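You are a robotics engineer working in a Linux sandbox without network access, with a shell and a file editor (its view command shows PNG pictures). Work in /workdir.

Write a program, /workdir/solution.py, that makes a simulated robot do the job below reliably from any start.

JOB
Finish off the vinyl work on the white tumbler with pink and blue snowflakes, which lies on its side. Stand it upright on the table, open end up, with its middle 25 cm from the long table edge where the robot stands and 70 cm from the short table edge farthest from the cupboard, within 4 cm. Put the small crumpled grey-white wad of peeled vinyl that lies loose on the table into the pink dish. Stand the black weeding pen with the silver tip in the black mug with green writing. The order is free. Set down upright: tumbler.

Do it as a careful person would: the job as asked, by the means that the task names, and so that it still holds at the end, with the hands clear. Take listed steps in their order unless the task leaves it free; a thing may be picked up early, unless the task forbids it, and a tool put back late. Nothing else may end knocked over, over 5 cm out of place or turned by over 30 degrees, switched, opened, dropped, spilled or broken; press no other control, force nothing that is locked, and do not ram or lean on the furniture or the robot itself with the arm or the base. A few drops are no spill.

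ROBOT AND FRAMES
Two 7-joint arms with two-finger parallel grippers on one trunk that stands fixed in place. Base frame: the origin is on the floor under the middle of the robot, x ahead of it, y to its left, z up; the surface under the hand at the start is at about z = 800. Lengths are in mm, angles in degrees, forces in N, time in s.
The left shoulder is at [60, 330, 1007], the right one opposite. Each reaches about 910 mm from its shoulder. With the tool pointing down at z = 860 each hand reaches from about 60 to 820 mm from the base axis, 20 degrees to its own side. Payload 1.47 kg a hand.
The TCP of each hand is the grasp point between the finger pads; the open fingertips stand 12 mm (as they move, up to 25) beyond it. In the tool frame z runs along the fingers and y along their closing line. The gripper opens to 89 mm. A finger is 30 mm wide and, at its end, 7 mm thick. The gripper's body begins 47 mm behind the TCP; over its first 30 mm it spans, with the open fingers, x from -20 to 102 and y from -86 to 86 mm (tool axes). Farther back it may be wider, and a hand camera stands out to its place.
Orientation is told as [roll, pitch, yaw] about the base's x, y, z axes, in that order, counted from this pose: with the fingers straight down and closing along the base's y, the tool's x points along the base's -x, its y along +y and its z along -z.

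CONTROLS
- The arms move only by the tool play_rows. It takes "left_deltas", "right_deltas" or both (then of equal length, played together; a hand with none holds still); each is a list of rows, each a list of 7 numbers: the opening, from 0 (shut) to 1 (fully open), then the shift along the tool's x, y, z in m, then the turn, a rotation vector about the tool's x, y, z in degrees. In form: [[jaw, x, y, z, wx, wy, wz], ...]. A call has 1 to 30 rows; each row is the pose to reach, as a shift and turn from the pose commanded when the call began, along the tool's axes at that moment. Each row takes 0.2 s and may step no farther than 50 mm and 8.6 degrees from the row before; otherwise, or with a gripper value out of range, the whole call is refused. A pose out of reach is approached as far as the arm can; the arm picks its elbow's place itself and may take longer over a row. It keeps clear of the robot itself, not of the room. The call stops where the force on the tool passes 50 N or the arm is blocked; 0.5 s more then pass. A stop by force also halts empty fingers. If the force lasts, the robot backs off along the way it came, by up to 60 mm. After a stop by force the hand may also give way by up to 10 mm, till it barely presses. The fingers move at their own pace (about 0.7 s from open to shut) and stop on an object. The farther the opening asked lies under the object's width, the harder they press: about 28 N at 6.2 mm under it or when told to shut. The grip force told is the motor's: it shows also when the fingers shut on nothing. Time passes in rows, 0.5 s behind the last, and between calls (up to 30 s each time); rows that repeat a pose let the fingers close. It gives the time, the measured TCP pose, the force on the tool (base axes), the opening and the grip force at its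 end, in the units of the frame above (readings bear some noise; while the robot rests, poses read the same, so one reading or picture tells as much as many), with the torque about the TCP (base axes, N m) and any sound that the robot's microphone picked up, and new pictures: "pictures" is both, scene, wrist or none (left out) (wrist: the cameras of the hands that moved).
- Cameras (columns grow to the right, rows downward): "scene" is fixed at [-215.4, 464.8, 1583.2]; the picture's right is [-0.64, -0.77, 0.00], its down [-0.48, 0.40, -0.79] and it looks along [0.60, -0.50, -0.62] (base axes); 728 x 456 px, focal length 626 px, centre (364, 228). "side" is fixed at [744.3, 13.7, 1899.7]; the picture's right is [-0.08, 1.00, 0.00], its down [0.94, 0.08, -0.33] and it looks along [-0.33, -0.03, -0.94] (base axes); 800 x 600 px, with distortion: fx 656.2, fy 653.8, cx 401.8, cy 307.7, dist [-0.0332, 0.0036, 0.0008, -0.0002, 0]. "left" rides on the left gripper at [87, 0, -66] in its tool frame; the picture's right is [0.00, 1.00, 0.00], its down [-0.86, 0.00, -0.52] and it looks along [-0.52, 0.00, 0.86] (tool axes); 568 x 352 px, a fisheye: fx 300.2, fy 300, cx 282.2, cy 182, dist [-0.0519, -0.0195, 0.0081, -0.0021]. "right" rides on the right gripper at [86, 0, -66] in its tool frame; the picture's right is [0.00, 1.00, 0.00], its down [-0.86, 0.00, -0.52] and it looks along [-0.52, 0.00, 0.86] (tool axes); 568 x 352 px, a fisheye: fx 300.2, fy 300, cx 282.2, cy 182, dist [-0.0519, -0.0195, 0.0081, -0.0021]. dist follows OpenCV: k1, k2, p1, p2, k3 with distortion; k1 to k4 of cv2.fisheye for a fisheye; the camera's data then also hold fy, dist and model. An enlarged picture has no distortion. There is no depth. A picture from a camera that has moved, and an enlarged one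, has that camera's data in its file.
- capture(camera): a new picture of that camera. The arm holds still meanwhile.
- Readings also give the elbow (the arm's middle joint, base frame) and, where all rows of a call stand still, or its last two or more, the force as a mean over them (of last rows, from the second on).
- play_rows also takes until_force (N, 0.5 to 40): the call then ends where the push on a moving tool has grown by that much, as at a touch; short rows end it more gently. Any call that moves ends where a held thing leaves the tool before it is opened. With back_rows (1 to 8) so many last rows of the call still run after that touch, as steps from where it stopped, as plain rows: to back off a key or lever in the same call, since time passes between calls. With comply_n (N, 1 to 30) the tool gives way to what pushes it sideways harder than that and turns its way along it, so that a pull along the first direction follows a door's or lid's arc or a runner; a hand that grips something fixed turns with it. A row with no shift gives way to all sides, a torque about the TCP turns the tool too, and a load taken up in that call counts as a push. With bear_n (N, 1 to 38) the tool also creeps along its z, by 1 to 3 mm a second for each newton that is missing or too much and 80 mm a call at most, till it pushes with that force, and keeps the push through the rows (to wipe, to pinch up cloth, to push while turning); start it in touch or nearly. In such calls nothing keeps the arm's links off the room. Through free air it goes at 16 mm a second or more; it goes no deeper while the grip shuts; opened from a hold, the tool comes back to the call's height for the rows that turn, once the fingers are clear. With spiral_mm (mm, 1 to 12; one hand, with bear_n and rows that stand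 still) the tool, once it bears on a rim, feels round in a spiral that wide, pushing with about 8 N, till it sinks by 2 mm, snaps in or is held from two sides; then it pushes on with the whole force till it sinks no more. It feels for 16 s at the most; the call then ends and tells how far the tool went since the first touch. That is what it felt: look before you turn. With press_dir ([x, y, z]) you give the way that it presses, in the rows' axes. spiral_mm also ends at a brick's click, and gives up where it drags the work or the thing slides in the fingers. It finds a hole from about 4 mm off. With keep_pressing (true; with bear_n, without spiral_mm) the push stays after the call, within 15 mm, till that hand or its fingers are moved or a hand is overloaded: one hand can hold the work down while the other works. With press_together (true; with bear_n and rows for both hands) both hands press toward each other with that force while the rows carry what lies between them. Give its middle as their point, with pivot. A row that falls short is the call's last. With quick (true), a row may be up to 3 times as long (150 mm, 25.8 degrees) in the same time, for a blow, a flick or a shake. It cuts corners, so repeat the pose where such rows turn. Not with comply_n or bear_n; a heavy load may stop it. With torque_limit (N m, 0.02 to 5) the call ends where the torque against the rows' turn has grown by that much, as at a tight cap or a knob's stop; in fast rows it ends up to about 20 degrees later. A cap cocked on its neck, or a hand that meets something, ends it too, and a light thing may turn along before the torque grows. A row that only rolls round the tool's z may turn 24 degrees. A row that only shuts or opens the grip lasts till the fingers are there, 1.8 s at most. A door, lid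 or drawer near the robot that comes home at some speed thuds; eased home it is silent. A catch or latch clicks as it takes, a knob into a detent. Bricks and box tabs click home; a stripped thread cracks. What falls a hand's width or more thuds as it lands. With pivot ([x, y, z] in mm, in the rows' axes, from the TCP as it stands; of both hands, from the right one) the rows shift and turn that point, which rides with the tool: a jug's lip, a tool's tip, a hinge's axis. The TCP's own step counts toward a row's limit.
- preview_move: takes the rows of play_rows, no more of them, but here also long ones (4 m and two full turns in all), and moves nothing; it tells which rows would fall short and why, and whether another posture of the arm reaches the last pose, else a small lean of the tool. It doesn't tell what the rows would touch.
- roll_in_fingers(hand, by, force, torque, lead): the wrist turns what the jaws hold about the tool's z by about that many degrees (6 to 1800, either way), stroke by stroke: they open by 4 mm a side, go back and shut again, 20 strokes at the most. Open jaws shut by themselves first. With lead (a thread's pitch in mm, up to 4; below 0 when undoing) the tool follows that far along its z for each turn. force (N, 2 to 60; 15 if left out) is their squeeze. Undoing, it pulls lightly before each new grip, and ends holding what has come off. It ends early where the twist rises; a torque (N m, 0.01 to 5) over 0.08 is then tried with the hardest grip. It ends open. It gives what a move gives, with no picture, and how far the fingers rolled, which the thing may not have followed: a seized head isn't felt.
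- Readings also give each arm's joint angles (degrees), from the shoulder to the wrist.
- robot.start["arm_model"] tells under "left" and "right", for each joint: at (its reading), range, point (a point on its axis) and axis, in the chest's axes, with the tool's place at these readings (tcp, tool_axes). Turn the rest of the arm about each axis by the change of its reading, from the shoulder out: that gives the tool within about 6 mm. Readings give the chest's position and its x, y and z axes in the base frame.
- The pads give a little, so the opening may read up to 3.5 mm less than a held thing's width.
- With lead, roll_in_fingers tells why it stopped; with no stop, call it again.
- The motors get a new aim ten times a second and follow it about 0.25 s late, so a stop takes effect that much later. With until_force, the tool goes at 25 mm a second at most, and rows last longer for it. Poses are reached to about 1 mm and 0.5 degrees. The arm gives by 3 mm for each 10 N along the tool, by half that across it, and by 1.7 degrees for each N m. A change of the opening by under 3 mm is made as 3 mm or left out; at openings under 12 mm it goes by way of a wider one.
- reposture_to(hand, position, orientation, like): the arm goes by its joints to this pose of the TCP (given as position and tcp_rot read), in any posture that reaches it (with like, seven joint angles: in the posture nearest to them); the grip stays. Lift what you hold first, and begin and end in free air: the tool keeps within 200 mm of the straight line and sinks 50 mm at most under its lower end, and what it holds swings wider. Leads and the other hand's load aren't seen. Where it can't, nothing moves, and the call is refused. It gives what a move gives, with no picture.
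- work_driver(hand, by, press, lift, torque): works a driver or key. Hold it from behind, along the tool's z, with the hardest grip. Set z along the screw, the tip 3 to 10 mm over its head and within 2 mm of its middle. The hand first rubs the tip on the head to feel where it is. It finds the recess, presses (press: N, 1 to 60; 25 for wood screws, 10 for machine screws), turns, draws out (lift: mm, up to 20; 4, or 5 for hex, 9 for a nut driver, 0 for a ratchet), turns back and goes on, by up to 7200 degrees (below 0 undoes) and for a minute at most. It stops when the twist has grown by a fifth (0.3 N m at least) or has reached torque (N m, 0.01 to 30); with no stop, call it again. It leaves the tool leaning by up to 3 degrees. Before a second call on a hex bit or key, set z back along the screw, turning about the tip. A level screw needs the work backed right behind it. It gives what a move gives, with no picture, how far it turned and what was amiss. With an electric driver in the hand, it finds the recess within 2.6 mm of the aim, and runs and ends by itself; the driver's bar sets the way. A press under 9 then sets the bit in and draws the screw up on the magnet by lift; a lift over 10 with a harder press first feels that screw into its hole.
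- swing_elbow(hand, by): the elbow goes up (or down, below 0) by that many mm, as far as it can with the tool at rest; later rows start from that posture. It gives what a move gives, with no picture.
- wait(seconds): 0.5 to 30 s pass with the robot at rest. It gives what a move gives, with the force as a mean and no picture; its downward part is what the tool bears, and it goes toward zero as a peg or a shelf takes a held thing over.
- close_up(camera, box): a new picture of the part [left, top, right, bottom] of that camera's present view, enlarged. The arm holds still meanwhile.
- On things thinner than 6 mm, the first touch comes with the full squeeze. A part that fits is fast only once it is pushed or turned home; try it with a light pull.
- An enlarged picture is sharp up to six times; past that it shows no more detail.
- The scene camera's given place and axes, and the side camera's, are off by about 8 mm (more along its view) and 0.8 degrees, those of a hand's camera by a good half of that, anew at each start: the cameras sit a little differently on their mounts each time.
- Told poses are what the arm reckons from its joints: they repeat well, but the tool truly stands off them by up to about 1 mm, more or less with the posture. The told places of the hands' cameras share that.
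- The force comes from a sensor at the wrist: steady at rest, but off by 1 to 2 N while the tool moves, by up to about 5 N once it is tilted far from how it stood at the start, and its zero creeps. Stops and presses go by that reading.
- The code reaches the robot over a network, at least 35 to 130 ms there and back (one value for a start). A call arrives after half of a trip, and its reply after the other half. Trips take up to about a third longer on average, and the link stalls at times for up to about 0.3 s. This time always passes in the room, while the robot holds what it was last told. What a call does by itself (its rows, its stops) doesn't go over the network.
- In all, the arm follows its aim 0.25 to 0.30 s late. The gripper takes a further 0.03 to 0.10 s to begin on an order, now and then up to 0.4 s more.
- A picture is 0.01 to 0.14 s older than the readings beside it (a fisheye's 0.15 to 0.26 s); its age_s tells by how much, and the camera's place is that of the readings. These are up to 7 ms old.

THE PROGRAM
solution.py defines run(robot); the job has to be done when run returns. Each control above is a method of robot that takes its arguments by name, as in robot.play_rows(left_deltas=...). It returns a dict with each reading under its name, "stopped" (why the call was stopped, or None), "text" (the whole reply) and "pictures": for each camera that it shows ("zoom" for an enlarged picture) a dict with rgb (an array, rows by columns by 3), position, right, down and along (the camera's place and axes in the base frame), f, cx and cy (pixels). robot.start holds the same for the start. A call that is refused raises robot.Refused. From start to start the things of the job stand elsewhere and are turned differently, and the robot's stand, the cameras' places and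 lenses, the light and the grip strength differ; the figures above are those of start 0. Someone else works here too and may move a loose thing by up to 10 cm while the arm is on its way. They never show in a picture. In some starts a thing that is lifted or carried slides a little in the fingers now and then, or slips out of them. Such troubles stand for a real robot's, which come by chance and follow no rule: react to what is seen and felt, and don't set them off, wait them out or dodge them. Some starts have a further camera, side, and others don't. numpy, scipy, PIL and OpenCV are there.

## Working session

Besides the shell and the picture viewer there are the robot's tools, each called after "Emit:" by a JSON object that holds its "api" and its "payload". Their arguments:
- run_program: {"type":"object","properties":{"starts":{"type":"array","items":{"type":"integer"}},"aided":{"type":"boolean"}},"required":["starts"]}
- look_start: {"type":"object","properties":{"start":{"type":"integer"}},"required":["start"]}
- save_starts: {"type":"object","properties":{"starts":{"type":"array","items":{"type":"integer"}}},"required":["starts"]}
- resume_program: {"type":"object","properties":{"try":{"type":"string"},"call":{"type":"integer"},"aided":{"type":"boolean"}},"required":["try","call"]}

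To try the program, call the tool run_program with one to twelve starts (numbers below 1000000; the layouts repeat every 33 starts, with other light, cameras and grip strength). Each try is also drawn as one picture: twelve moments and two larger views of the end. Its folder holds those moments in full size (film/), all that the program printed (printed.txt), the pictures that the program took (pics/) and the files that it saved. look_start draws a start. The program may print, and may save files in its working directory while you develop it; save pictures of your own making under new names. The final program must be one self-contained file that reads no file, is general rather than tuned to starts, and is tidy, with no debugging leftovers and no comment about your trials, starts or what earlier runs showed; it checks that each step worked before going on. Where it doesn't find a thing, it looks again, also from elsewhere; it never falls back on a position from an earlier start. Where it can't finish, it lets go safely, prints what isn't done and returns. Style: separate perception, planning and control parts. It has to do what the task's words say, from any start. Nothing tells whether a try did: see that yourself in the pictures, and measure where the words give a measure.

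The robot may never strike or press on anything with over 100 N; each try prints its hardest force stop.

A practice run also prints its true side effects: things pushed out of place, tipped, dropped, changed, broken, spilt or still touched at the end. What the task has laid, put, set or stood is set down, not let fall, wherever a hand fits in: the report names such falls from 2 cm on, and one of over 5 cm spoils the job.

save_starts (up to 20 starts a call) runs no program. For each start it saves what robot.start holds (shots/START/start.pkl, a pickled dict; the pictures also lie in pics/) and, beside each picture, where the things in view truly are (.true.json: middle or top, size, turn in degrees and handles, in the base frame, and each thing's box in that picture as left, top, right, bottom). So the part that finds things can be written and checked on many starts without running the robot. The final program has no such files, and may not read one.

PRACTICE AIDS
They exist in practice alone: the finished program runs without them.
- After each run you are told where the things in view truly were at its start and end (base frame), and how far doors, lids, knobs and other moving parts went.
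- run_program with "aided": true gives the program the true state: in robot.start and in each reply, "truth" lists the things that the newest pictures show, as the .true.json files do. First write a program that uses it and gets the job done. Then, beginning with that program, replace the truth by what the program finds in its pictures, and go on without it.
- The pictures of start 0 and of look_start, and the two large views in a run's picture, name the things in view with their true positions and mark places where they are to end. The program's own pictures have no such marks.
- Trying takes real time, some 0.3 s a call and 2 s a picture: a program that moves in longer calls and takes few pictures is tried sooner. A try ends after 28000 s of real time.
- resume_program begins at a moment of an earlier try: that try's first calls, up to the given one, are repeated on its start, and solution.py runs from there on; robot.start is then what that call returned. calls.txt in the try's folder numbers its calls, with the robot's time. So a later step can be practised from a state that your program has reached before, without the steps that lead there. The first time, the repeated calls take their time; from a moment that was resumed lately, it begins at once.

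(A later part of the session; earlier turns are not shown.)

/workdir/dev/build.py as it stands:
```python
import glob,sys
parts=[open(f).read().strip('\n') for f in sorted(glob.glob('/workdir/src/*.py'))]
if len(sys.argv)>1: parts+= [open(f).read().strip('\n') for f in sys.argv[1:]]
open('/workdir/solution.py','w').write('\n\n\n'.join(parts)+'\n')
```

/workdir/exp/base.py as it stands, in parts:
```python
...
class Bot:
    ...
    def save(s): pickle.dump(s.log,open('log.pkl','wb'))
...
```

```bash
cd /workdir; cat src/50_observe.py; cat exp/spy.py; cat dev/t.sh
```

```text
# ---------------------------------------------------------------------------
# The job: looking
# ---------------------------------------------------------------------------

FINDERS = {"tumbler": find_lying_tumbler, "dish": find_dish, "mug": find_mug,
           "pen": find_pen, "wad": find_wad}

# To look at a thing: the camera's distance, how far around it to enlarge, the tool's tilts.
FROM_ABOVE, ASLANT = (31, 15, 0, 45), (0, 62, -5)
CLOSE_LOOKS = {"tumbler": (330.0, 145.0, FROM_ABOVE), "dish": (300.0, 80.0, FROM_ABOVE),
               "mug": (320.0, 105.0, ASLANT), "pen": (280.0, 90.0, FROM_ABOVE),
               "wad": (280.0, 47.0, FROM_ABOVE)}

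# Places of the left camera (x, y, height over the table, yaw, tilt); the right one mirrors them.
SWEEPS = (((420, 240, 400, -90, 0), (490, 200, 410, 0, 0), (500, 220, 450, 0, 31),
           (700, 190, 420, 0, 31), (640, 520, 400, 15, 31), (330, 760, 400, 45, 31)),
          ((400, 180, 380, -30, 31), (600, 200, 380, -20, 10), (620, 380, 400, 0, 31),
           (450, 450, 380, 20, 10), (400, 800, 430, 50, 40)))


class Observer:
    """Moves the cameras and keeps the scene up to date."""

    def __init__(self, hands, pilot, planner, scene):
        self.hands, self.pilot, self.planner, self.scene = hands, pilot, planner, scene
        self.cameras = {side: Camera(side) for side in SIDES}
        self.sweeps = itertools.cycle(SWEEPS)
        self.table = Grid(REACH_LOW, REACH_HIGH, 2.0)

    def view(self, side, picture=None):
        picture = picture or self.hands.picture(side)
        return View(picture, self.cameras[side], self.hands.pose(side), self.hands.width(side))

    def view_from(self, side, pose):
        if not self.pilot.send(side, pose):
            return None
        if self.hands.width(side) < FULL_OPENING - 5.0:
            self.hands.grip(side, FULL_OPENING)
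        return self.view(side)

    def zoom(self, wide, point, reach):
        half = min(reach / wide.pixel_size(point), wide.height / 2)
        middle = np.clip(wide.pixels(point), half, np.subtract([wide.width, wide.height], half))
        box = [int(value) for value in (*(middle - half), *(middle + half))]
        return self.view(wide.camera.side, self.hands.enlarged(wide.camera.side, box))

    def views_of(self, target, distance, reach, looks):
        """Wide and enlarged views of a target, each pair from another place."""
        options = [(cost + 0.03 * self.hands.pose(side).distance_to(pose), side, pose)
                   for cost, side, pose in self.planner.viewpoints(target, distance, looks)]
        tried = []
        for _, side, pose in sorted(options, key=lambda option: option[0]):
            if len(tried) < 4 and all(hand != side or pose.angle_to(other) > 18.0
                                      for hand, other in tried):
                tried.append((side, pose))
                wide = self.view_from(side, pose)
                if wide:
                    yield wide, self.zoom(wide, target, reach)

    def look_down(self, target, distance, reach, tilts=FROM_ABOVE, turn=0):
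        def looks(outward):
            return [(0.1 * abs(swing - turn) + 3.0 * rank, outward + swing, tilt)
                    for swing in (0, -40, 40, -80, 80) for rank, tilt in enumerate(tilts)]
        for views in self.views_of(target, distance, reach, looks):
            return views
        raise Setback("no camera can be brought over the place")

    def slanted_views(self, target, reach, toward, leeway, is_hidden=lambda eye: False):
        """Enlarged views of a target from cameras that stand off toward about this bearing."""
        distance = CLOSE_LOOKS["wad"][0]

        def looks(outward):
            for (flip, tilt), swing in itertools.product(((0, -10), (180, 72)),
                                                         np.linspace(-leeway, leeway, 5)):
                yaw = toward + flip + swing
                eye = aimed(tool_axes(yaw, tilt), target, distance).to_base(CAMERA_PLACE)
                cost = 0.1 * abs(swing) + 0.05 * abs(wrap(yaw - outward)) + 50.0 * is_hidden(eye)
                yield cost, yaw, tilt
        return (close for _, close in self.views_of(target, distance, reach, looks))

    def sweep(self):
        """Views of the whole table, from other places than the last time."""
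        views, stops = [self.view(side) for side in SIDES], next(self.sweeps)
        for side, sign in zip(SIDES, (1.0, -1.0)):
            for x, y, height, yaw, tilt in stops:
                axes = tool_axes(sign * yaw, tilt)
                place = np.array([x, sign * y, self.scene.table_z + height])
                views.append(self.view_from(side, Pose(place - axes @ CAMERA_PLACE, axes)))
        return [view for view in views if view]

    def survey(self):
        """Learns the cameras' mounts, the table and roughly where things are."""
        scene, views = self.scene, []
        for _ in SWEEPS:
            views += self.sweep()
            for _ in range(2):
                scene.table_z = calibrate(views, self.cameras, scene.table_z)
            scene.long_edge, scene.short_edge = find_edges(views, scene.table_z)
            for name, finder in FINDERS.items():
                setattr(scene, name, finder(views, self.table, scene))
            if scene.short_edge and len(scene.things()) == len(FINDERS):
                break
        scene.clutter = Clutter(views, scene)

    def examine(self, name, guess):
        """Looks for a thing at and around a guess; gives the close view that fixed its place."""
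        distance, reach, tilts = CLOSE_LOOKS[name]
        turns = [0, 80, -80]
        for _ in range(5):
            target = guess.centre + (MUG_HEIGHT / 2 * UP if name == "mug" else 0.0)
            try:
                wide, close = self.look_down(target, distance, reach, tilts, turns[0])
            except Setback:
                break
            near = Grid.around(target, 1.3 * reach, reach / 90.0)
            found = FINDERS[name]([close], near, self.scene)
            if found and level_distance(found.centre, target) < 0.3 * reach:
                setattr(self.scene, name, found)
                return close if name != "wad" or self.lies_on_table(found, close) else None
            around = Grid.around(target, 260.0, 1.5)
            found = found or FINDERS[name]([wide], around, self.scene)
            if name == "tumbler" and not found and self.sees_tumbler_standing(wide, around):
                return close
            if not found or level_distance(found.centre, target) < 0.3 * reach:
                turns.pop(0)
            guess = found or guess
            setattr(self.scene, name, guess)
            if not turns:
                break
        return None

    def lies_on_table(self, wad, first):
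        """Whether a look from another side bears out that it is no raised look-alike."""
        scene, offset = self.scene, wad.centre - first.position
        leeway = 180 if np.hypot(*offset[:2]) < 0.1 * abs(offset[2]) else 90
        highest = 1.0 if scene.clutter.surrounds(wad.centre) else 15.0
        for close in self.slanted_views(wad.centre, 47.0, bearing(offset), leeway, scene.hides_wad):
            found = find_wad([close], Grid.around(wad.centre, 40.0, 0.5), scene, expected=True)
            if found:
                return (level_distance(found.centre, wad.centre) < 20.0
                        and parallax_rise(first, wad.centre, close, found.centre) < highest)
        return False

    def locate(self, name):
        """Fixes a thing's place: where it was last seen or else anywhere on the table."""
        scene, guess = self.scene, getattr(self.scene, name)
        close = guess and self.examine(name, guess)
        for _ in SWEEPS:
            overview = [] if close else self.sweep()
            while not close and len(scene.look_alikes) < 3:
                guess = FINDERS[name](overview, self.table, scene)
                if guess is None:
                    break
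                close = self.examine(name, guess)
                scene.look_alikes.append(guess)
            scene.look_alikes = []
        if not close:
            raise Setback(f"the {name} was not found")
        return close

    def sees_tumbler_standing(self, view, grid):
        """Follows up a hint in a view by a look from straight above."""
        hint = find_standing_tumbler([view], grid, self.scene)
        if hint is None:
            return False
        self.scene.tumbler = hint
        top, _ = self.look_down(hint.at(hint.length), 250.0, 70.0)
        found = find_standing_tumbler([top], Grid.around(hint.foot, 100.0, 2.0), self.scene)
        self.scene.tumbler = found or hint
        return found is not None

    def tell_ends_apart(self):
        """Makes the lying tumbler's closed end its foot."""
        for tumbler in (self.scene.tumbler, self.scene.tumbler.reversed()):
            def looks(_, inward=bearing(tumbler.axis)):
                return [(abs(tilt - best) + 0.5 * abs(swing), inward + flip + swing, tilt)
                        for flip, best, tilts in ((0, 75, (85, 75, 68)), (180, -12, (-15, -8)))
                        for tilt in tilts for swing in (0, -20, 20, -35, 35)]
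            for _, close in itertools.islice(self.views_of(tumbler.foot, 300.0, 60.0, looks), 2):
                is_open = foot_is_open(close, tumbler)
                if is_open is not None:
                    tumbler = tumbler.reversed() if is_open else tumbler
                    bottom = tumbler.at(TUMBLER_WRAP - TUMBLER_LENGTH)
                    self.scene.tumbler = Rod(bottom, tumbler.axis, TUMBLER_LENGTH, TUMBLER_RADIUS)
                    return
        raise Setback("the tumbler's open end can't be told from its bottom")

    def look_into_dish(self):
        """Gives the grey wads that lie in the dish."""
        pink, grey = dish_contents(self.locate("dish"), self.scene.dish)
        self.scene.dish.scraps = pink + grey
        return grey

    def sees_wad_under_rim(self):
        """Looks under the dish's rim from one side after the other."""
        scene = self.scene
        nearest = bearing(scene.wad.centre - scene.dish.centre) if scene.wad else 180.0
        for outward in nearest + np.array([0.0, 90.0, -90.0, 180.0]):
            spot = scene.dish.centre + DISH_RADIUS * heading(outward)
            close = next(self.slanted_views(spot, 60.0, outward, 40), None)
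            found = close and find_wad_under_rim(close, scene)
            if found:
                scene.wad = found
                return True
        return False

    def prepare(self, name):
        """Finds a thing and the place where it is to go; gives the close view of the thing."""
        if name == "wad":
            self.look_into_dish()
        elif name == "pen":
            self.locate("mug")
        elif self.scene.short_edge is None:
            raise Setback("the table's edges were not found")
        close = self.locate(name)
        if name == "wad":
            self.scene.wad.flap = find_flap(close, self.scene.wad, self.scene)
        elif name == "tumbler" and not self.scene.tumbler.stands:
            self.tell_ends_apart()
        return close

    def confirm(self, name, before, view):
        """Makes sure that a thing is still under the hand; gives a small shift of its place."""
        thing = getattr(self.scene, name)
        if name == "tumbler":
            if (shows_print(view, thing) if thing.stands
                    else tumbler_is_unmoved(before, view, thing)):
                return np.zeros(3)
        elif name == "wad":
            near = Grid.around(thing.centre, 32.0, 0.5)
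            found = find_wad([view], near, self.scene, expected=True)
            if found and level_distance(found.centre, thing.centre) < 12.0:
                return (found.centre - thing.centre) * [1, 1, 0]
        else:
            found = find_pen([view], Grid.around(thing.centre, 120.0, 1.0), self.scene)
            if (found and level_distance(found.centre, thing.centre) < 12.0
                    and abs(found.axis @ thing.axis) > 0.99):
                shift = (found.centre - thing.centre) * [1, 1, 0]
                return shift - (shift @ thing.axis) * thing.axis
        raise Setback(f"the {name} is no longer where it was")

    def dish_has_moved(self, view):
        dish = self.scene.dish
        found = find_dish([view], Grid.around(dish.centre, 180.0, 1.5), self.scene)
        if found is None:
            raise Setback("the dish is no longer where it was")
        if level_distance(found.centre, dish.centre) < 6.0:
            return False
        self.scene.dish = dish.moved_to(found.centre)
        return True

    def mug_is_unmoved(self, view):
        centre, sharpness = fit_rim([view], self.scene.mug.centre)
        return sharpness > 0.33 and level_distance(centre, self.scene.mug.centre) < 7.0

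    def is_in_place(self, name):
        """Looks whether a thing is where the job wants it."""
        scene = self.scene
        if name == "wad":
            return bool(self.look_into_dish())
        if name == "pen":
            for _ in range(2):
                _, top = self.look_down(scene.mug.centre + MUG_HEIGHT * UP, 270.0, 70.0)
                if self.mug_is_unmoved(top):
                    return pen_is_in_mug(top, scene.mug)
                self.locate("mug")
            return False
        goal = scene.tumbler_goal()
        top, _ = self.look_down(goal + TUMBLER_LENGTH * UP, 250.0, 70.0)
        found = find_standing_tumbler([top], Grid.around(goal, 100.0, 2.0), scene)
        scene.tumbler = found or scene.tumbler
        return found is not None and level_distance(found.foot, goal) < GOAL_TOLERANCE - 10.0




# ---- dev logging ----
import pickle, time, sys, traceback
np.set_printoptions(precision=1,suppress=True,linewidth=200)
LOGF=open('trace.txt','w'); LOG=[]; TR=[None]; T0=time.time()
def say(*a): print(*a,file=LOGF,flush=True)
NAMES={'wad':'vinyl wad','pen':'weeding pen','tumbler':'snowflake tumbler','dish':'scrap dish','mug':'steel mug'}
class Spy:
    def __init__(s,r): s.r=r; s.start=r.start; s.Refused=r.Refused; s.n=0; s.truth=[]
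    def __getattr__(s,n):
        def f(**k):
            s.n+=1
            try: o=getattr(s.r,n)(**k)
            except s.Refused as e: say('  #',s.n,n,'REFUSED',str(e)[:200]); raise
            s.truth=o.get('truth',s.truth)
            if n in('play_rows','reposture_to'):
                h=k.get('hand') or ('left' if 'left_deltas' in k else 'right')
                say('  #',s.n,o['t'],n[:4],h[0],len(k.get(h+'_deltas',[])),o[h+'_position'],'F',o[h+'_ft_force'],'w',o[h+'_grip_width'],o[h+'_finger_force'],(o['stopped'] or '')[:90],*[l for l in o['text'].split('\n') if not l.startswith(('left','right','chest','t:','truth','stop'))])
                t=TR[0]
                if t and t.trail and t.side==h and 'truth' in o and t.hands.opening[h]==0:
                    P=read_pose(o,h); T=[x for x in o['truth'] if x['name']==NAMES[t.name]]
                    if T: x=min(T,key=lambda x:np.linalg.norm(P.p-x['centre'])); say('     IN',t.name,P.to_tool(x['centre']),'tilt',x['tilt'],'z',x['foot_top_z'][0])
            if n=='preview_move' and 'every row' not in o['text']: say('  #',s.n,'preview',o['text'][:260])
            return o
        return f
def brief(x):
    if isinstance(x,Rod): return f'Rod{x.centre} b{bearing(x.axis):.0f} z{x.axis[2]:.2f}'
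    if isinstance(x,Mug): return f'Mug{x.centre} h{x.handle}'
    if isinstance(x,(Wad,Dish)): return f'{x.centre}'
    if isinstance(x,Pose): return f'P{x.p} x{bearing(x.axes[:,0]):.0f} z{bearing(x.axes[:,2]):.0f} t{np.degrees(np.arccos(-x.axes[2,2])):.0f}'
    if isinstance(x,(Grasp,Put)): return f'{type(x).__name__} {brief(x.pose)} o{x.opening}'
    if isinstance(x,(float,np.floating)): return f'{x:.3g}'
    if isinstance(x,np.ndarray): return str(x) if x.size<13 else '..'
    if isinstance(x,(tuple,list)): return '('+' '.join(map(brief,x))+')' if len(x)<7 and not any(isinstance(e,list) and len(e)>4 for e in x) else '('+' '.join(brief(e) for e in x if not isinstance(e,list))[:150]+')' if isinstance(x,tuple) else f'[{len(x)}]'
    if isinstance(x,(View,Grid,Scene)): return ''
    return str(x)[:40]
def logged(fn,name,args=False):
    def g(*a,**k):
        t=time.time(); G=globals().get(name,fn); r=fn(*a,**k); info=getattr(G,'info','')
        say(name,*([brief(x) for x in a if isinstance(x,(str,Pose))] if args else []),'->',brief(r),brief(info),f'{time.time()-t:.1f}s' if time.time()-t>1 else ''); return r
    return g
for n in('calibrate','find_edges','find_dish','find_mug','find_pen','find_wad','find_wad_under_rim','find_flap','find_lying_tumbler','find_standing_tumbler','foot_is_open','dish_contents','tumbler_is_unmoved','tumbler_in_hand','slide_by_print','slide_by_mouth','pen_end_error','parallax_rise','pen_is_in_mug','shows_print'):
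    globals()[n]=logged(globals()[n],n)
for k in FINDERS: FINDERS[k]=globals()[FINDERS[k].__name__]
for c,ns in((Planner,('pick','nudge')),(Observer,('confirm','lies_on_table','sees_wad_under_rim','mug_is_unmoved','is_in_place')),(Hands,('lower_to_touch',)),(Transfer,('carry_to_place',))):
    for n in ns: setattr(c,n,logged(getattr(c,n),n,True))
_travel=Pilot.travel
def travel(s,side,goal):
    r=_travel(s,side,goal)
    if not r: say('TRAVEL FAILED',side,brief(goal))
    return r
Pilot.travel=travel
_route=Planner.route
def route(s,**k):
    r=_route(s,**k)
    if not r: say('NO ROUTE',k['side'],brief(k['start']),brief(k['goal']))
    return r
Planner.route=route
_view=Observer.view
def view(s,side,picture=None):
    f=sys._getframe(1); names=[]
    while f and f.f_code.co_name not in('attempt','work'): names.append(f.f_code.co_name); nm=f.f_locals.get('name'); names+=[nm] if isinstance(nm,str) and nm not in names else []; f=f.f_back
    tag='/'.join(n for n in names[::-1] if n not in('view','view_from','views_of','look_down','<listcomp>','g','run','trun','locate','succeeds','<genexpr>'))
    picture=picture or s.hands.picture(side)
    LOG.append(dict(tag=tag,cam=side,pic=picture,st={k:v for k,v in s.hands.readings.items() if k not in('pictures','text')}))
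    T=[t for t in s.hands.robot.truth if t['name'] in NAMES.values()]
    say('VIEW',len(LOG)-1,side,tag,*([f"{t['name'][-4:]}{[int(v) for v in t['centre']]}{int(t['yaw'])}/{t['tilt']}".replace(' ','') for t in T] if 'sweep' not in tag and 'zoom' not in tag else []))
    return _view(s,side,picture)
Observer.view=view
_trun=Transfer.run
def trun(s):
    TR[0]=s; say('=====',s.name)
    try: _trun(s)
    except Exception as e: say('SETBACK',repr(e)); raise
Transfer.run=trun
def run(robot):
    job=Job(Spy(robot))
    try: job.work()
    finally:
        pickle.dump(LOG,open('log.pkl','wb'))
        pickle.dump(({s:(c.mount,c.tint) for s,c in job.observer.cameras.items()},job.scene.table_z,(job.scene.long_edge,job.scene.short_edge)),open('cal.pkl','wb'))
        job.finish(); say('real',time.time()-T0)
#!/bin/bash
# brief trace
grep -v '^     IN' runs/$1/trace.txt | grep -v '^  #' | grep -v '/sweep' | grep -v '/zoom' | sed -E 's/ bler\[[^]]*\][-0-9\/]*//; s/ pen\[[^]]*\][-0-9\/]*//; s/ mug\[[^]]*\][-0-9\/]*//; s/prepare\///; s/look_into_dish\///' | grep -v "^NO ROUTE" | uniq | cut -c1-130 | tail -${2:-60}
```

```bash
cd /workdir; ls runs | tail -14; ls runs/050_start342 runs/050_start342/film; cat runs/050_start342/printed.txt; wc -l runs/050_start342/calls.txt; cut -c1-150 runs/050_start342/calls.txt | sed -n 1,20p
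```

```text
049_start229
049_start230
050_start330
050_start331
050_start335
050_start339
050_start342
050_start343
050_start348
050_start350
050_start353
050_start355
050_start357
050_start360
runs/050_start342:
calls.txt
film
film.png
pics
printed.txt
solution.py

runs/050_start342/film:
00_0s.png
01_22s.png
02_46s.png
03_106s.png
04_135s.png
05_171s.png
06_213s.png
07_268s.png
08_334s.png
09_470s.png
10_578s.png
11_704s.png
Setback: the fingers did not close on the pen
Setback: the pen was not found
Setback: no hand can take the pen where it is
Setback: no hand can take the pen where it is
Setback: no hand can take the pen where it is
Setback: no hand can take the pen where it is
Setback: no hand can take the pen where it is
Setback: no hand can take the pen where it is
Setback: no hand can take the pen where it is
Setback: no hand can take the pen where it is
Setback: no hand can take the pen where it is
Setback: no hand can take the pen where it is
Done: put the wad of vinyl into the pink dish
NOT done: stand the weeding pen in the black mug
Done: stand the tumbler upright at its place
590 runs/050_start342/calls.txt
1 0.1 s capture
2 0.2 s capture
3 0.3 s preview_move
4 2.1 s play_rows
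5 5.3 s reposture_to
6 5.4 s preview_move
7 7.2 s play_rows
8 7.3 s preview_move
9 9.1 s play_rows
10 11.1 s reposture_to
11 11.1 s preview_move
12 12.9 s play_rows
13 12.9 s capture
14 13.1 s preview_move
15 17.4 s play_rows
16 17.5 s capture
17 17.6 s preview_move
18 19.2 s play_rows
19 19.2 s capture
20 19.3 s preview_move
```

```bash
cd /workdir; awk '$2>95 && $2<275' runs/050_start342/calls.txt | grep -v preview | awk '{printf "%s:%s:%s ",$1,$2,substr($4,1,4)}'; echo; ls runs/050_start342/pics | grep png | tr '\n' ' '
```

```text
65:95.2:play 66:95.3:capt 67:95.3:clos 69:97.1:play 70:100.3:repo 72:101.8:play 73:101.8:capt 74:101.9:clos 76:106.1:play 77:106.1:capt 78:106.2:clos 80:111.1:play 81:113.5:repo 83:115.4:play 85:117.4:play 86:120.1:repo 88:122.0:play 89:123.2:play 90:123.2:capt 91:124.1:play 92:127.1:play 93:130.8:play 94:131.6:play 95:132.6:play 96:133.4:play 97:134.8:play 98:135.7:play 99:137.1:play 100:138.5:play 101:139.7:play 103:144.9:play 104:144.9:capt 105:146.5:play 106:149.9:play 107:151.3:play 108:152.5:play 109:153.9:play 110:155.7:play 112:162.2:play 113:164.0:play 114:164.1:capt 115:164.1:clos 117:170.8:play 118:170.9:capt 119:170.9:clos 121:175.1:play 122:175.2:capt 123:175.2:clos 125:180.8:play 126:183.7:repo 128:185.5:play 130:187.4:play 131:189.9:repo 133:191.8:play 134:193.0:play 135:193.0:capt 136:194.5:play 137:197.5:play 138:200.9:play 139:201.7:play 140:202.6:play 141:204.0:play 142:205.3:play 143:206.1:play 144:207.4:play 145:208.6:play 146:210.0:play 147:211.6:play 148:213.2:play 150:215.1:play 151:216.7:play 152:216.8:capt 153:216.8:clos 155:218.6:play 156:218.7:capt 157:218.7:clos 159:222.5:play 160:222.6:capt 161:222.6:clos 163:226.0:play 164:228.9:repo 166:230.5:play 167:230.5:capt 168:230.6:clos 170:233.8:play 171:238.9:repo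 173:240.3:play 174:240.4:capt 175:240.4:clos 176:242.1:capt 177:242.2:capt 179:243.9:play 180:246.9:repo 182:249.6:play 184:251.5:play 185:253.7:repo 187:255.5:play 188:255.5:capt 190:257.2:play 191:257.2:capt 193:259.0:play 194:259.0:capt 196:261.1:play 197:261.1:capt 199:263.1:play 200:265.6:repo 202:268.2:play 203:268.3:capt 205:269.9:play 207:271.9:play 208:273.9:repo 
000_left.png 000_right.png 000_scene.png 000_side.png 001_left.png 002_right.png 015_left.png 019_left.png 022_left.png 029_left.png 032_left.png 039_left.png 045_right.png 052_right.png 056_right.png 059_right.png 063_right.png 070_right.png 078_right.png 079_zoom.png 086_right.png 087_zoom.png 091_right.png 092_zoom.png 106_left.png 123_left.png 135_left.png 136_zoom.png 140_left.png 141_zoom.png 144_left.png 145_zoom.png 159_right.png 178_right.png 179_zoom.png 182_right.png 183_zoom.png 186_right.png 187_zoom.png 194_right.png 195_zoom.png 202_right.png 203_zoom.png 204_left.png 205_right.png 217_left.png 220_left.png 223_left.png 226_left.png 233_left.png 241_right.png 244_right.png 247_right.png 251_right.png 257_right.png 266_left.png 267_zoom.png 270_left.png 271_zoom.png 276_left.png 277_zoom.png 278_left.png 279_right.png 282_left.png 285_left.png 288_left.png 291_left.png 295_left.png 298_left.png 303_right.png 309_right.png 313_right.png 316_right.png 319_right.png 325_right.png 331_left.png 332_zoom.png 338_left.png 339_zoom.png 343_left.png 344_zoom.png 348_left.png 349_zoom.png 352_left.png 353_zoom.png 356_left.png 357_zoom.png 360_left.png 361_zoom.png 364_left.png 365_zoom.png 370_left.png 371_zoom.png 376_left.png 379_left.png 386_left.png 391_left.png 408_left.png 409_zoom.png 420_right.png 421_zoom.png 424_right.png 425_zoom.png 428_right.png 429_zoom.png 433_right.png 434_zoom.png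 440_right.png 441_zoom.png 447_right.png 448_zoom.png 449_left.png 450_right.png 462_left.png 465_left.png 468_left.png 471_left.png 477_left.png 486_right.png 489_right.png 492_right.png 495_right.png 501_right.png 509_left.png 510_zoom.png 514_left.png 515_zoom.png 519_left.png 520_zoom.png 521_left.png 522_right.png 525_left.png 528_left.png 531_left.png 535_left.png 538_left.png 541_left.png 546_right.png 552_right.png 555_right.png 558_right.png 561_right.png 568_right.png 573_left.png 574_zoom.png 580_left.png 581_zoom.png 585_left.png 586_zoom.png 589_left.png 590_zoom.png 594_left.png 595_zoom.png 598_left.png 599_zoom.png 602_left.png 603_zoom.png 606_left.png 607_zoom.png 610_left.png 611_zoom.png 614_left.png 615_zoom.png 618_left.png 619_zoom.png 622_left.png 623_zoom.png 626_left.png 627_zoom.png 630_left.png 631_zoom.png 634_left.png 635_zoom.png 
```

View /workdir/runs/050_start342/film.png

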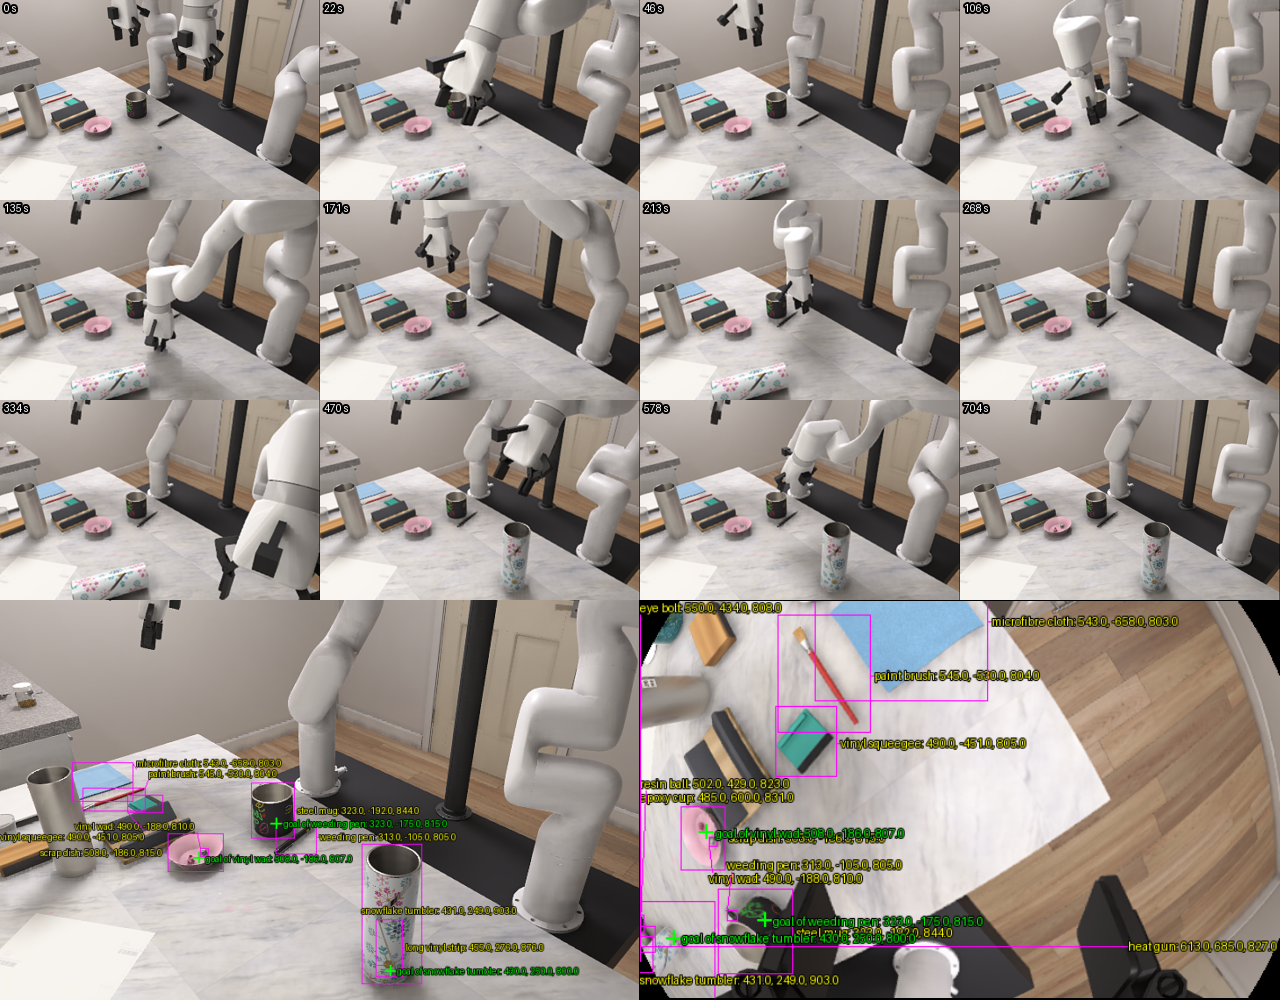

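```bash
cd /workdir; python3 - <<'E'
from PIL import Image
d='runs/050_start342/'
fs=['pics/144_left.png','pics/159_right.png','pics/178_right.png','pics/182_right.png','film/06_213s.png','film/07_268s.png']
ims=[Image.open(d+f).convert('RGB').resize((568,352)) for f in fs]
W=Image.new('RGB',(568*2,352*3))
for i,m in enumerate(ims): W.paste(m,(568*(i%2),352*(i//2)))
W.save('dev/a.png')
E
grep -n "def find_pen" -A75 solution.py | head -130
```

```text
931:def find_pen(views, grid, scene):
932-    z, reach = scene.table_z + PEN_RADIUS, PEN_LENGTH / 2 + 18.0
933-
934-    def blackness_map(grid):
935-        def blackness(view):
936-            colour, seen = view.map(grid, z)
937-            return (np.clip(-np.log(colour.max(axis=-1)), 0.0, 1.4),
938-                    seen & bare_table(view, grid, z, scene, "pen"))
939-        return (*pooled(views, grid, z, blackness), grid, z)
940-    coarse = blackness_map(grid.at_step(2.0))
941-    _, _, centre, angle = match_shape(*coarse, pen_shape, reach, range(0, 180, 5))
942-    if centre is None:
943-        return None
944-    fine, turns = blackness_map(Grid.around(centre, 105.0, 1.0)), angle + np.arange(-4.0, 4.1, 1.0)
945-    fits = [match_shape(*fine, pen_shape, reach, turns + flip) for flip in (0.0, 180.0)]
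946-    likeness, contrast, centre, angle = max(fits, key=lambda fit: fit[0])
947-    if likeness < 0.72 or contrast < 0.5:
948-        return None
949-    pen = Rod(centre - PEN_LENGTH / 2 * heading(angle), heading(angle), PEN_LENGTH, PEN_RADIUS)
950-
951-    def blackness_along(start, end):
952-        line = pen.at(np.arange(start, end))
953-        cells = fine[2].cell([line + aside * heading(angle + 90.0) for aside in (-3.0, 0.0, 3.0)])
954-        return ndimage.map_coordinates(fine[0], np.moveaxis(cells, -1, 0), order=1).max(axis=0)
955-    barrel = np.percentile(blackness_along(PEN_CONE + 6.0, PEN_LENGTH - 12.0), 15)
956-    beyond = max(blackness_along(start, start + 8.0).mean() for start in (-16.0, PEN_LENGTH + 10.0))
957-    return pen if barrel - beyond > 0.6 else None
958-
959-
960-def tumbler_shape(along, across):
961-    inside = ramp(np.abs(across), 36.0, 26.0) * ramp(np.abs(along), 110.0, 95.0)
962-    return inside, 1.0 * ((np.abs(across) < 70.0) & (np.abs(along) < 135.0))
963-
964-
965-def snowflakes(colour, step):
966-    """High where small pink and blue-green marks lie on white; low on mere outlines."""
967-    white = ramp(lightness(colour), 0.55, 0.8) * ramp(saturation(colour), 0.16, 0.08)
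968-    near_white = ramp(blur(white, 4.0 / step), 0.05, 0.25) * ramp(lightness(colour), 0.35, 0.55)
969-    marks = speckle(blur(redness(colour), 1.6 / step), step, 5.0)
970-    return ramp(marks, 0.0015, 0.006) * blur(near_white, 3.0 / step)
971-
972-
973-def edge_strength(view, points, normals):
974-    """Mean sharpness, along the last axis, of the picture's edges across an outline."""
975-    size = float(view.pixel_size(points.reshape(-1, 3).mean(axis=0)))
976-    image, gap = blur(np.log(view.colour), max(0.5, 0.6 / size)), max(1.0, 0.8 * size)
977-    inner, seen = view.sample(points - gap * normals, image)
978-    outer, _ = view.sample(points + gap * normals, image)
979-    step = np.tanh(np.abs(lightness(inner - outer)) / 0.12)
980-    return np.where(seen, step, 0.2).mean(axis=-1) / max(size, 0.8) ** 2
981-
982-
983-def flank_points(view, centres, axis):
984-    """Points on the two lines along which the view grazes a tumbler, and their normals."""
985-    toward = view.position - centres
986-    toward -= (toward @ axis)[:, None] * axis
987-    distance = np.linalg.norm(toward, axis=-1, keepdims=True)
988-    toward, share = toward / distance, np.minimum(TUMBLER_RADIUS / distance, 0.95)
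989-    sideways = np.sqrt(1.0 - share ** 2) * np.cross(axis, toward)
990-    along = np.linspace(-85.0, 85.0, 24)[:, None] * axis
991-    normals = np.stack([share * toward + sideways, share * toward - sideways], 1)[:, :, None]
992-    return centres[:, None, None] + TUMBLER_RADIUS * normals + along, normals
993-
994-
995-def fit_lying_tumbler(views, centre, angle):
996-    """Moves a guess onto the tumbler's flanks and then between its ends."""
997-    def flank_strength(centres, axis):
998-        return sum(edge_strength(view, *flank_points(view, centres, axis)).sum(axis=-1)
999-                   for view in views)
1000-    for turns, shifts in ((np.arange(-9.0, 9.1, 1.0), np.arange(-18.0, 18.1, 1.0)),
1001-                          (np.arange(-1.0, 1.1, 0.25), np.arange(-1.5, 1.6, 0.5))):
1002-        places = [centre + shifts[:, None] * heading(angle + turn + 90.0) for turn in turns]
1003-        score = np.array([flank_strength(centres, heading(angle + turn))
1004-                          for turn, centres in zip(turns, places)])
1005-        turn, shift = best_cell(score)
1006-        centre, angle = places[turn][shift], angle + turns[turn]
```

View /workdir/dev/a.png

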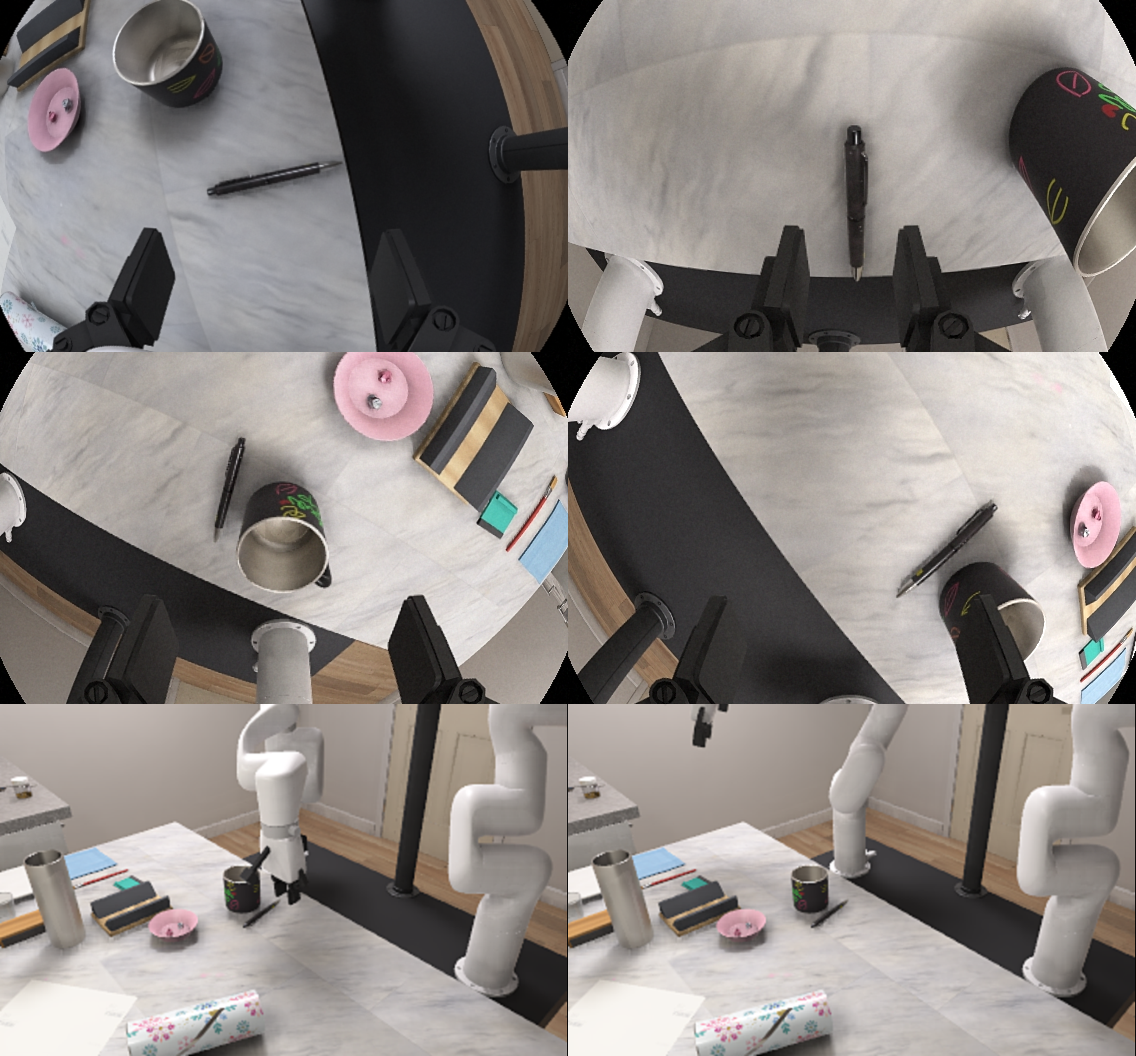

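```bash
cd /workdir; python3 dev/build.py exp/spy.py; tail -3 solution.py
```

```text
        pickle.dump(LOG,open('log.pkl','wb'))
        pickle.dump(({s:(c.mount,c.tint) for s,c in job.observer.cameras.items()},job.scene.table_z,(job.scene.long_edge,job.scene.short_edge)),open('cal.pkl','wb'))
        job.finish(); say('real',time.time()-T0)
```

Emit:
{"api": "run_program", "payload": {"starts": [342], "aided": true}}

```text
start 342: the program ran to its end; ended at 377 s after 285 calls; force stops 0; side effects: none; picture: runs/051_start342/film.png
truly, at the start (base frame, mm): snowflake tumbler middle [638.0, 113.0, 837.0], turned -112.0 degrees; craft table top [630.0, 100.0, 800.0], turned -90.0 degrees; vinyl wad middle [399.0, 61.0, 806.0], turned 115.0 degrees; scrap dish middle [508.0, -186.0, 815.0], turned 9.0 degrees; weeding pen middle [248.0, -41.0, 807.0], turned -90.0 degrees; steel mug middle [323.0, -192.0, 844.0], turned 1.0 degrees; vinyl overhang middle [542.0, 151.0, 836.0], its own corners [[537.0, 152.0, 800.0], [538.0, 152.0, 800.0], [546.0, 149.0, 800.0], [546.0, 149.0, 800.0]], 39% lying open; weeding pen button middle [315.0, -40.0, 806.0], slid to -0.0 (shut 0.0, open 5.0); vinyl wad middle [523.0, -184.0, 811.0], turned 9.0 degrees; tumbler cradle middle [545.0, -320.0, 821.0], turned -90.0 degrees; short vinyl strip middle [619.0, 148.0, 814.0], its own corners [[572.0, 179.0, 834.0], [666.0, 114.0, 802.0], [663.0, 110.0, 800.0], [569.0, 179.0, 829.0]], 100% lying open; resin ball middle [502.0, 429.0, 823.0], turned -90.0 degrees
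truly, at the end (base frame, mm): snowflake tumbler middle [430.0, 247.0, 903.0], turned -15.0 degrees; craft table top [630.0, 100.0, 800.0], turned -90.0 degrees; vinyl wad middle [489.0, -188.0, 810.0], turned 93.0 degrees; scrap dish middle [508.0, -186.0, 815.0], turned 9.0 degrees; weeding pen middle [344.0, -198.0, 876.0], turned -103.0 degrees; steel mug middle [324.0, -192.0, 844.0], turned -1.0 degrees; epoxy cup middle [485.0, 600.0, 831.0], turned -90.0 degrees; resin ball middle [502.0, 429.0, 823.0], turned -90.0 degrees; paint brush middle [545.0, -530.0, 804.0], turned -2.0 degrees; microfibre cloth middle [543.0, -658.0, 803.0], its own corners [[466.0, -583.0, 803.0], [470.0, -730.0, 805.0], [617.0, -730.0, 804.0], [613.0, -583.0, 803.0]], 100% lying open; vinyl squeegee middle [490.0, -451.0, 805.0], turned -82.0 degrees; epoxy brush middle [465.0, 790.0, 804.0], turned -87.0 degrees; heat gun switch middle [639.0, 685.0, 857.0], turned to -12.0 degrees (shut -12.0, open 12.0); eye bolt middle [550.0, 434.0, 808.0], turned 100.0 degrees; short vinyl strip middle [411.0, 276.0, 874.0], its own corners [[395.0, 259.0, 819.0], [427.0, 284.0, 931.0], [432.0, 284.0, 929.0], [397.0, 264.0, 817.0]], 25% lying open; heat gun middle [613.0, 685.0, 827.0], turned -90.0 degrees
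truly, parts that move: weeding pen button slides from 0 (shut) to 5 (open) mm: -0 at the start, -0 to -0 on the way, -0 at the end; UV lamp key slides from 0 (shut) to 2 (open) mm: -0 at the start, -0 to -0 on the way, -0 at the end; heat gun switch turns from -12 (shut) to 12 (open) degrees: -12 at the start, -12 to -12 on the way, -12 at the end; kitchen scale tare button slides from 0 (shut) to 2 (open) mm: -0 at the start, -0 to -0 on the way, -0 at the end
Setback: the tumbler slipped out of the fingers
Done: put the wad of vinyl into the pink dish
Done: stand the weeding pen in the black mug
Done: stand the tumbler upright at its place
```

```bash
cd /workdir; cp final_v3.py solution.py; awk '/===== pen/,/===== tumbler/' runs/051_start342/trace.txt | cut -c1-200 | head -60
```

```text
===== pen
  # 120 167.0 play l 6 [397.8, -152.3, 1053.6] F [-0.1, 0.1, -0.4] w 88.8 0.1 
VIEW 24 left pen/prepare/mug/examine bler[638,113,837]-112/90 wad[489,-188,810]93/0 dish[508,-186,815]9/0 pen[248,-41,807]-90/90 mug[323,-192,844]1/0 wad[523,-184,811]9/0
VIEW 25 left pen/prepare/mug/examine/zoom
find_mug -> Mug[ 322.5 -175.5  800.6] h-104.0  
  # 124 171.3 play l 17 [259.7, -0.8, 985.7] F [0.0, 0.2, -0.1] w 88.8 0.1 
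VIEW 26 left prepare/pen/examine bler[638,113,837]-112/90 wad[489,-188,810]93/0 dish[508,-186,815]9/0 pen[248,-41,807]-90/90 mug[323,-192,844]1/0 wad[523,-184,811]9/0
VIEW 27 left prepare/pen/examine/zoom
find_pen -> Rod[250.  -37.  806.6] b-1 z0.00  
pick pen -> (right Grasp P[291.  -37.7 828.4] x-1 z179 t6 o36)  2.5s
  # 128 176.3 play l 4 [259.8, -1.1, 1112.4] F [-0.1, 0.3, -0.2] w 88.8 0.1 
  # 129 179.1 repo l 0 [340.0, 600.4, 1140.1] F [0.4, 0.1, 0.2] w 88.8 0.0 
  # 131 181.0 play l 6 [340.7, 600.0, 1140.0] F [-0.1, -0.2, 0.4] w 88.8 0.1 
  # 133 182.9 play r 6 [340.1, -599.1, 1139.9] F [-0.2, -0.4, 0.1] w 35.5 0.0 
  # 134 185.6 repo r 0 [297.6, -38.0, 1109.1] F [-0.3, 0.3, -0.4] w 35.5 0.1 
  # 136 187.4 play r 6 [298.1, -38.1, 893.0] F [-0.3, 0.3, -0.3] w 36.0 0.0 
  # 137 188.6 play r 3 [297.9, -38.1, 893.1] F [-0.4, 0.1, -0.3] w 35.5 0.1 
VIEW 28 right take bler[638,113,837]-112/90 wad[489,-188,810]93/0 dish[508,-186,815]9/0 pen[248,-41,807]-90/90 mug[323,-192,844]1/0 wad[523,-184,811]9/0
find_pen -> Rod[253.  -39.  806.6] b-1 z0.00  
confirm pen -> [-0.  -1.9  0. ]  
  # 139 190.4 play r 1 [297.9, -39.6, 893.0] F [-0.4, 0.3, -0.4] w 36.0 0.1 
  # 140 193.4 play r 8 [291.0, -39.2, 833.3] F [-0.3, 0.1, -0.3] w 35.5 0.1 
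  # 141 196.8 play r 24 [290.9, -39.3, 826.2] F [-0.7, 0.3, 0.0] w 36.0 0.4 stopped in row 15 (right hand): the force on the tool changed by as much as was asked; the
lower_to_touch right P[291.  -39.7 828.4] x-1 z179 t6 -> -2.25  4.9s
  # 142 197.6 play r 1 [290.8, -39.5, 827.1] F [-0.4, 0.2, -0.5] w 36.0 0.1 
  # 143 198.6 play r 1 [290.8, -39.4, 827.1] F [-0.3, 0.2, -0.4] w 18.7 0.1 
  # 144 200.0 play r 1 [290.8, -39.4, 827.1] F [-0.4, 0.2, -0.4] w 16.1 0.1 
  # 145 200.8 play r 1 [290.8, -39.4, 827.2] F [-0.3, 0.2, -0.2] w 12.0 0.2 
  # 146 201.7 play r 1 [290.8, -39.4, 827.2] F [-0.4, 0.3, -0.3] w 12.0 15.6 
  # 147 202.9 play r 3 [290.9, -39.4, 827.2] F [-0.4, 0.2, -0.4] w 15.1 0.0 
  # 148 204.3 play r 3 [290.8, -39.4, 827.1] F [-0.4, 0.3, -0.3] w 12.0 27.8 
  # 149 205.5 play r 3 [290.4, -39.7, 857.9] F [-0.5, 0.1, -0.5] w 12.0 28.1 
     IN pen [-40.2   1.1  24.1] tilt 90 z 828.0
VIEW 29 right put_pen bler[638,113,837]-112/90 wad[489,-188,810]93/0 dish[508,-186,815]9/0 pen[248,-40,838]-91/90 mug[323,-192,844]1/0 wad[523,-184,811]9/0
pen_end_error -> 3.5  
  # 152 210.6 play r 19 [333.4, -185.7, 1035.3] F [-0.3, -2.2, 0.6] w 12.0 27.5 
     IN pen [-41.2   0.9  24.3] tilt 170 z 925.0
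carry_to_place -> Put P[ 333.  -186.   924.2] x-45 z-45 t74 o32.0  6.9s
  # 153 215.0 play r 13 [334.0, -186.1, 937.9] F [-0.2, -2.3, 0.9] w 12.0 27.8 
     IN pen [-40.7   0.7  24.3] tilt 170 z 828.0
  # 154 219.6 play r 21 [333.7, -185.4, 921.1] F [-0.3, -2.2, 1.5] w 12.0 28.4 stopped in row 20 (right hand): the force on the tool changed by as much as was asked; the
     IN pen [-40.2   0.4  23.7] tilt 170 z 811.0
lower_to_touch right P[ 333.  -186.   924.2] x-45 z-45 t74 -> -3.14  10.6s
  # 155 220.8 play r 3 [336.3, -189.0, 922.3] F [-0.5, -2.2, 0.5] w 12.0 27.8 
     IN pen [-40.4   1.1  23.6] tilt 170 z 812.0
  # 156 221.9 play r 3 [336.9, -188.5, 922.2] F [-0.4, -2.3, 0.6] w 16.1 0.0 
  # 157 223.1 play r 3 [336.9, -188.5, 922.2] F [-0.3, -2.4, 0.7] w 19.9 0.1 
  # 158 224.7 play r 3 [336.9, -188.5, 922.2] F [-0.4, -2.3, 0.7] w 31.9 0.0 
  # 159 227.1 play r 9 [306.4, -158.3, 1024.4] F [-0.4, -2.4, 0.6] w 31.9 0.1 
  # 161 228.7 play r 4 [305.1, -157.4, 1132.0] F [-0.2, -2.2, 1.0] w 31.9 0.1 
  # 162 231.7 repo r 0 [355.8, -156.0, 1110.5] F [-0.7, -0.6, -0.4] w 31.9 0.0 
  # 164 233.3 play r 5 [329.2, -171.7, 1062.4] F [-0.6, -0.2, -0.6] w 31.9 0.2 
  # 165 234.9 play r 3 [329.2, -171.7, 1062.4] F [-0.6, -0.2, -0.4] w 88.8 0.1 
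VIEW 30 right check/pen/is_in_place bler[638,113,837]-112/90 wad[489,-188,810]93/0 dish[508,-186,815]9/0 pen[344,-198,876]-103/170 mug[324,-192,844]-1/0 wad[523,-184,811]9/0
VIEW 31 right check/pen/is_in_place/zoom
mug_is_unmoved -> True  
pen_is_in_mug -> True  
is_in_place pen -> True  7.9s
===== tumbler
```

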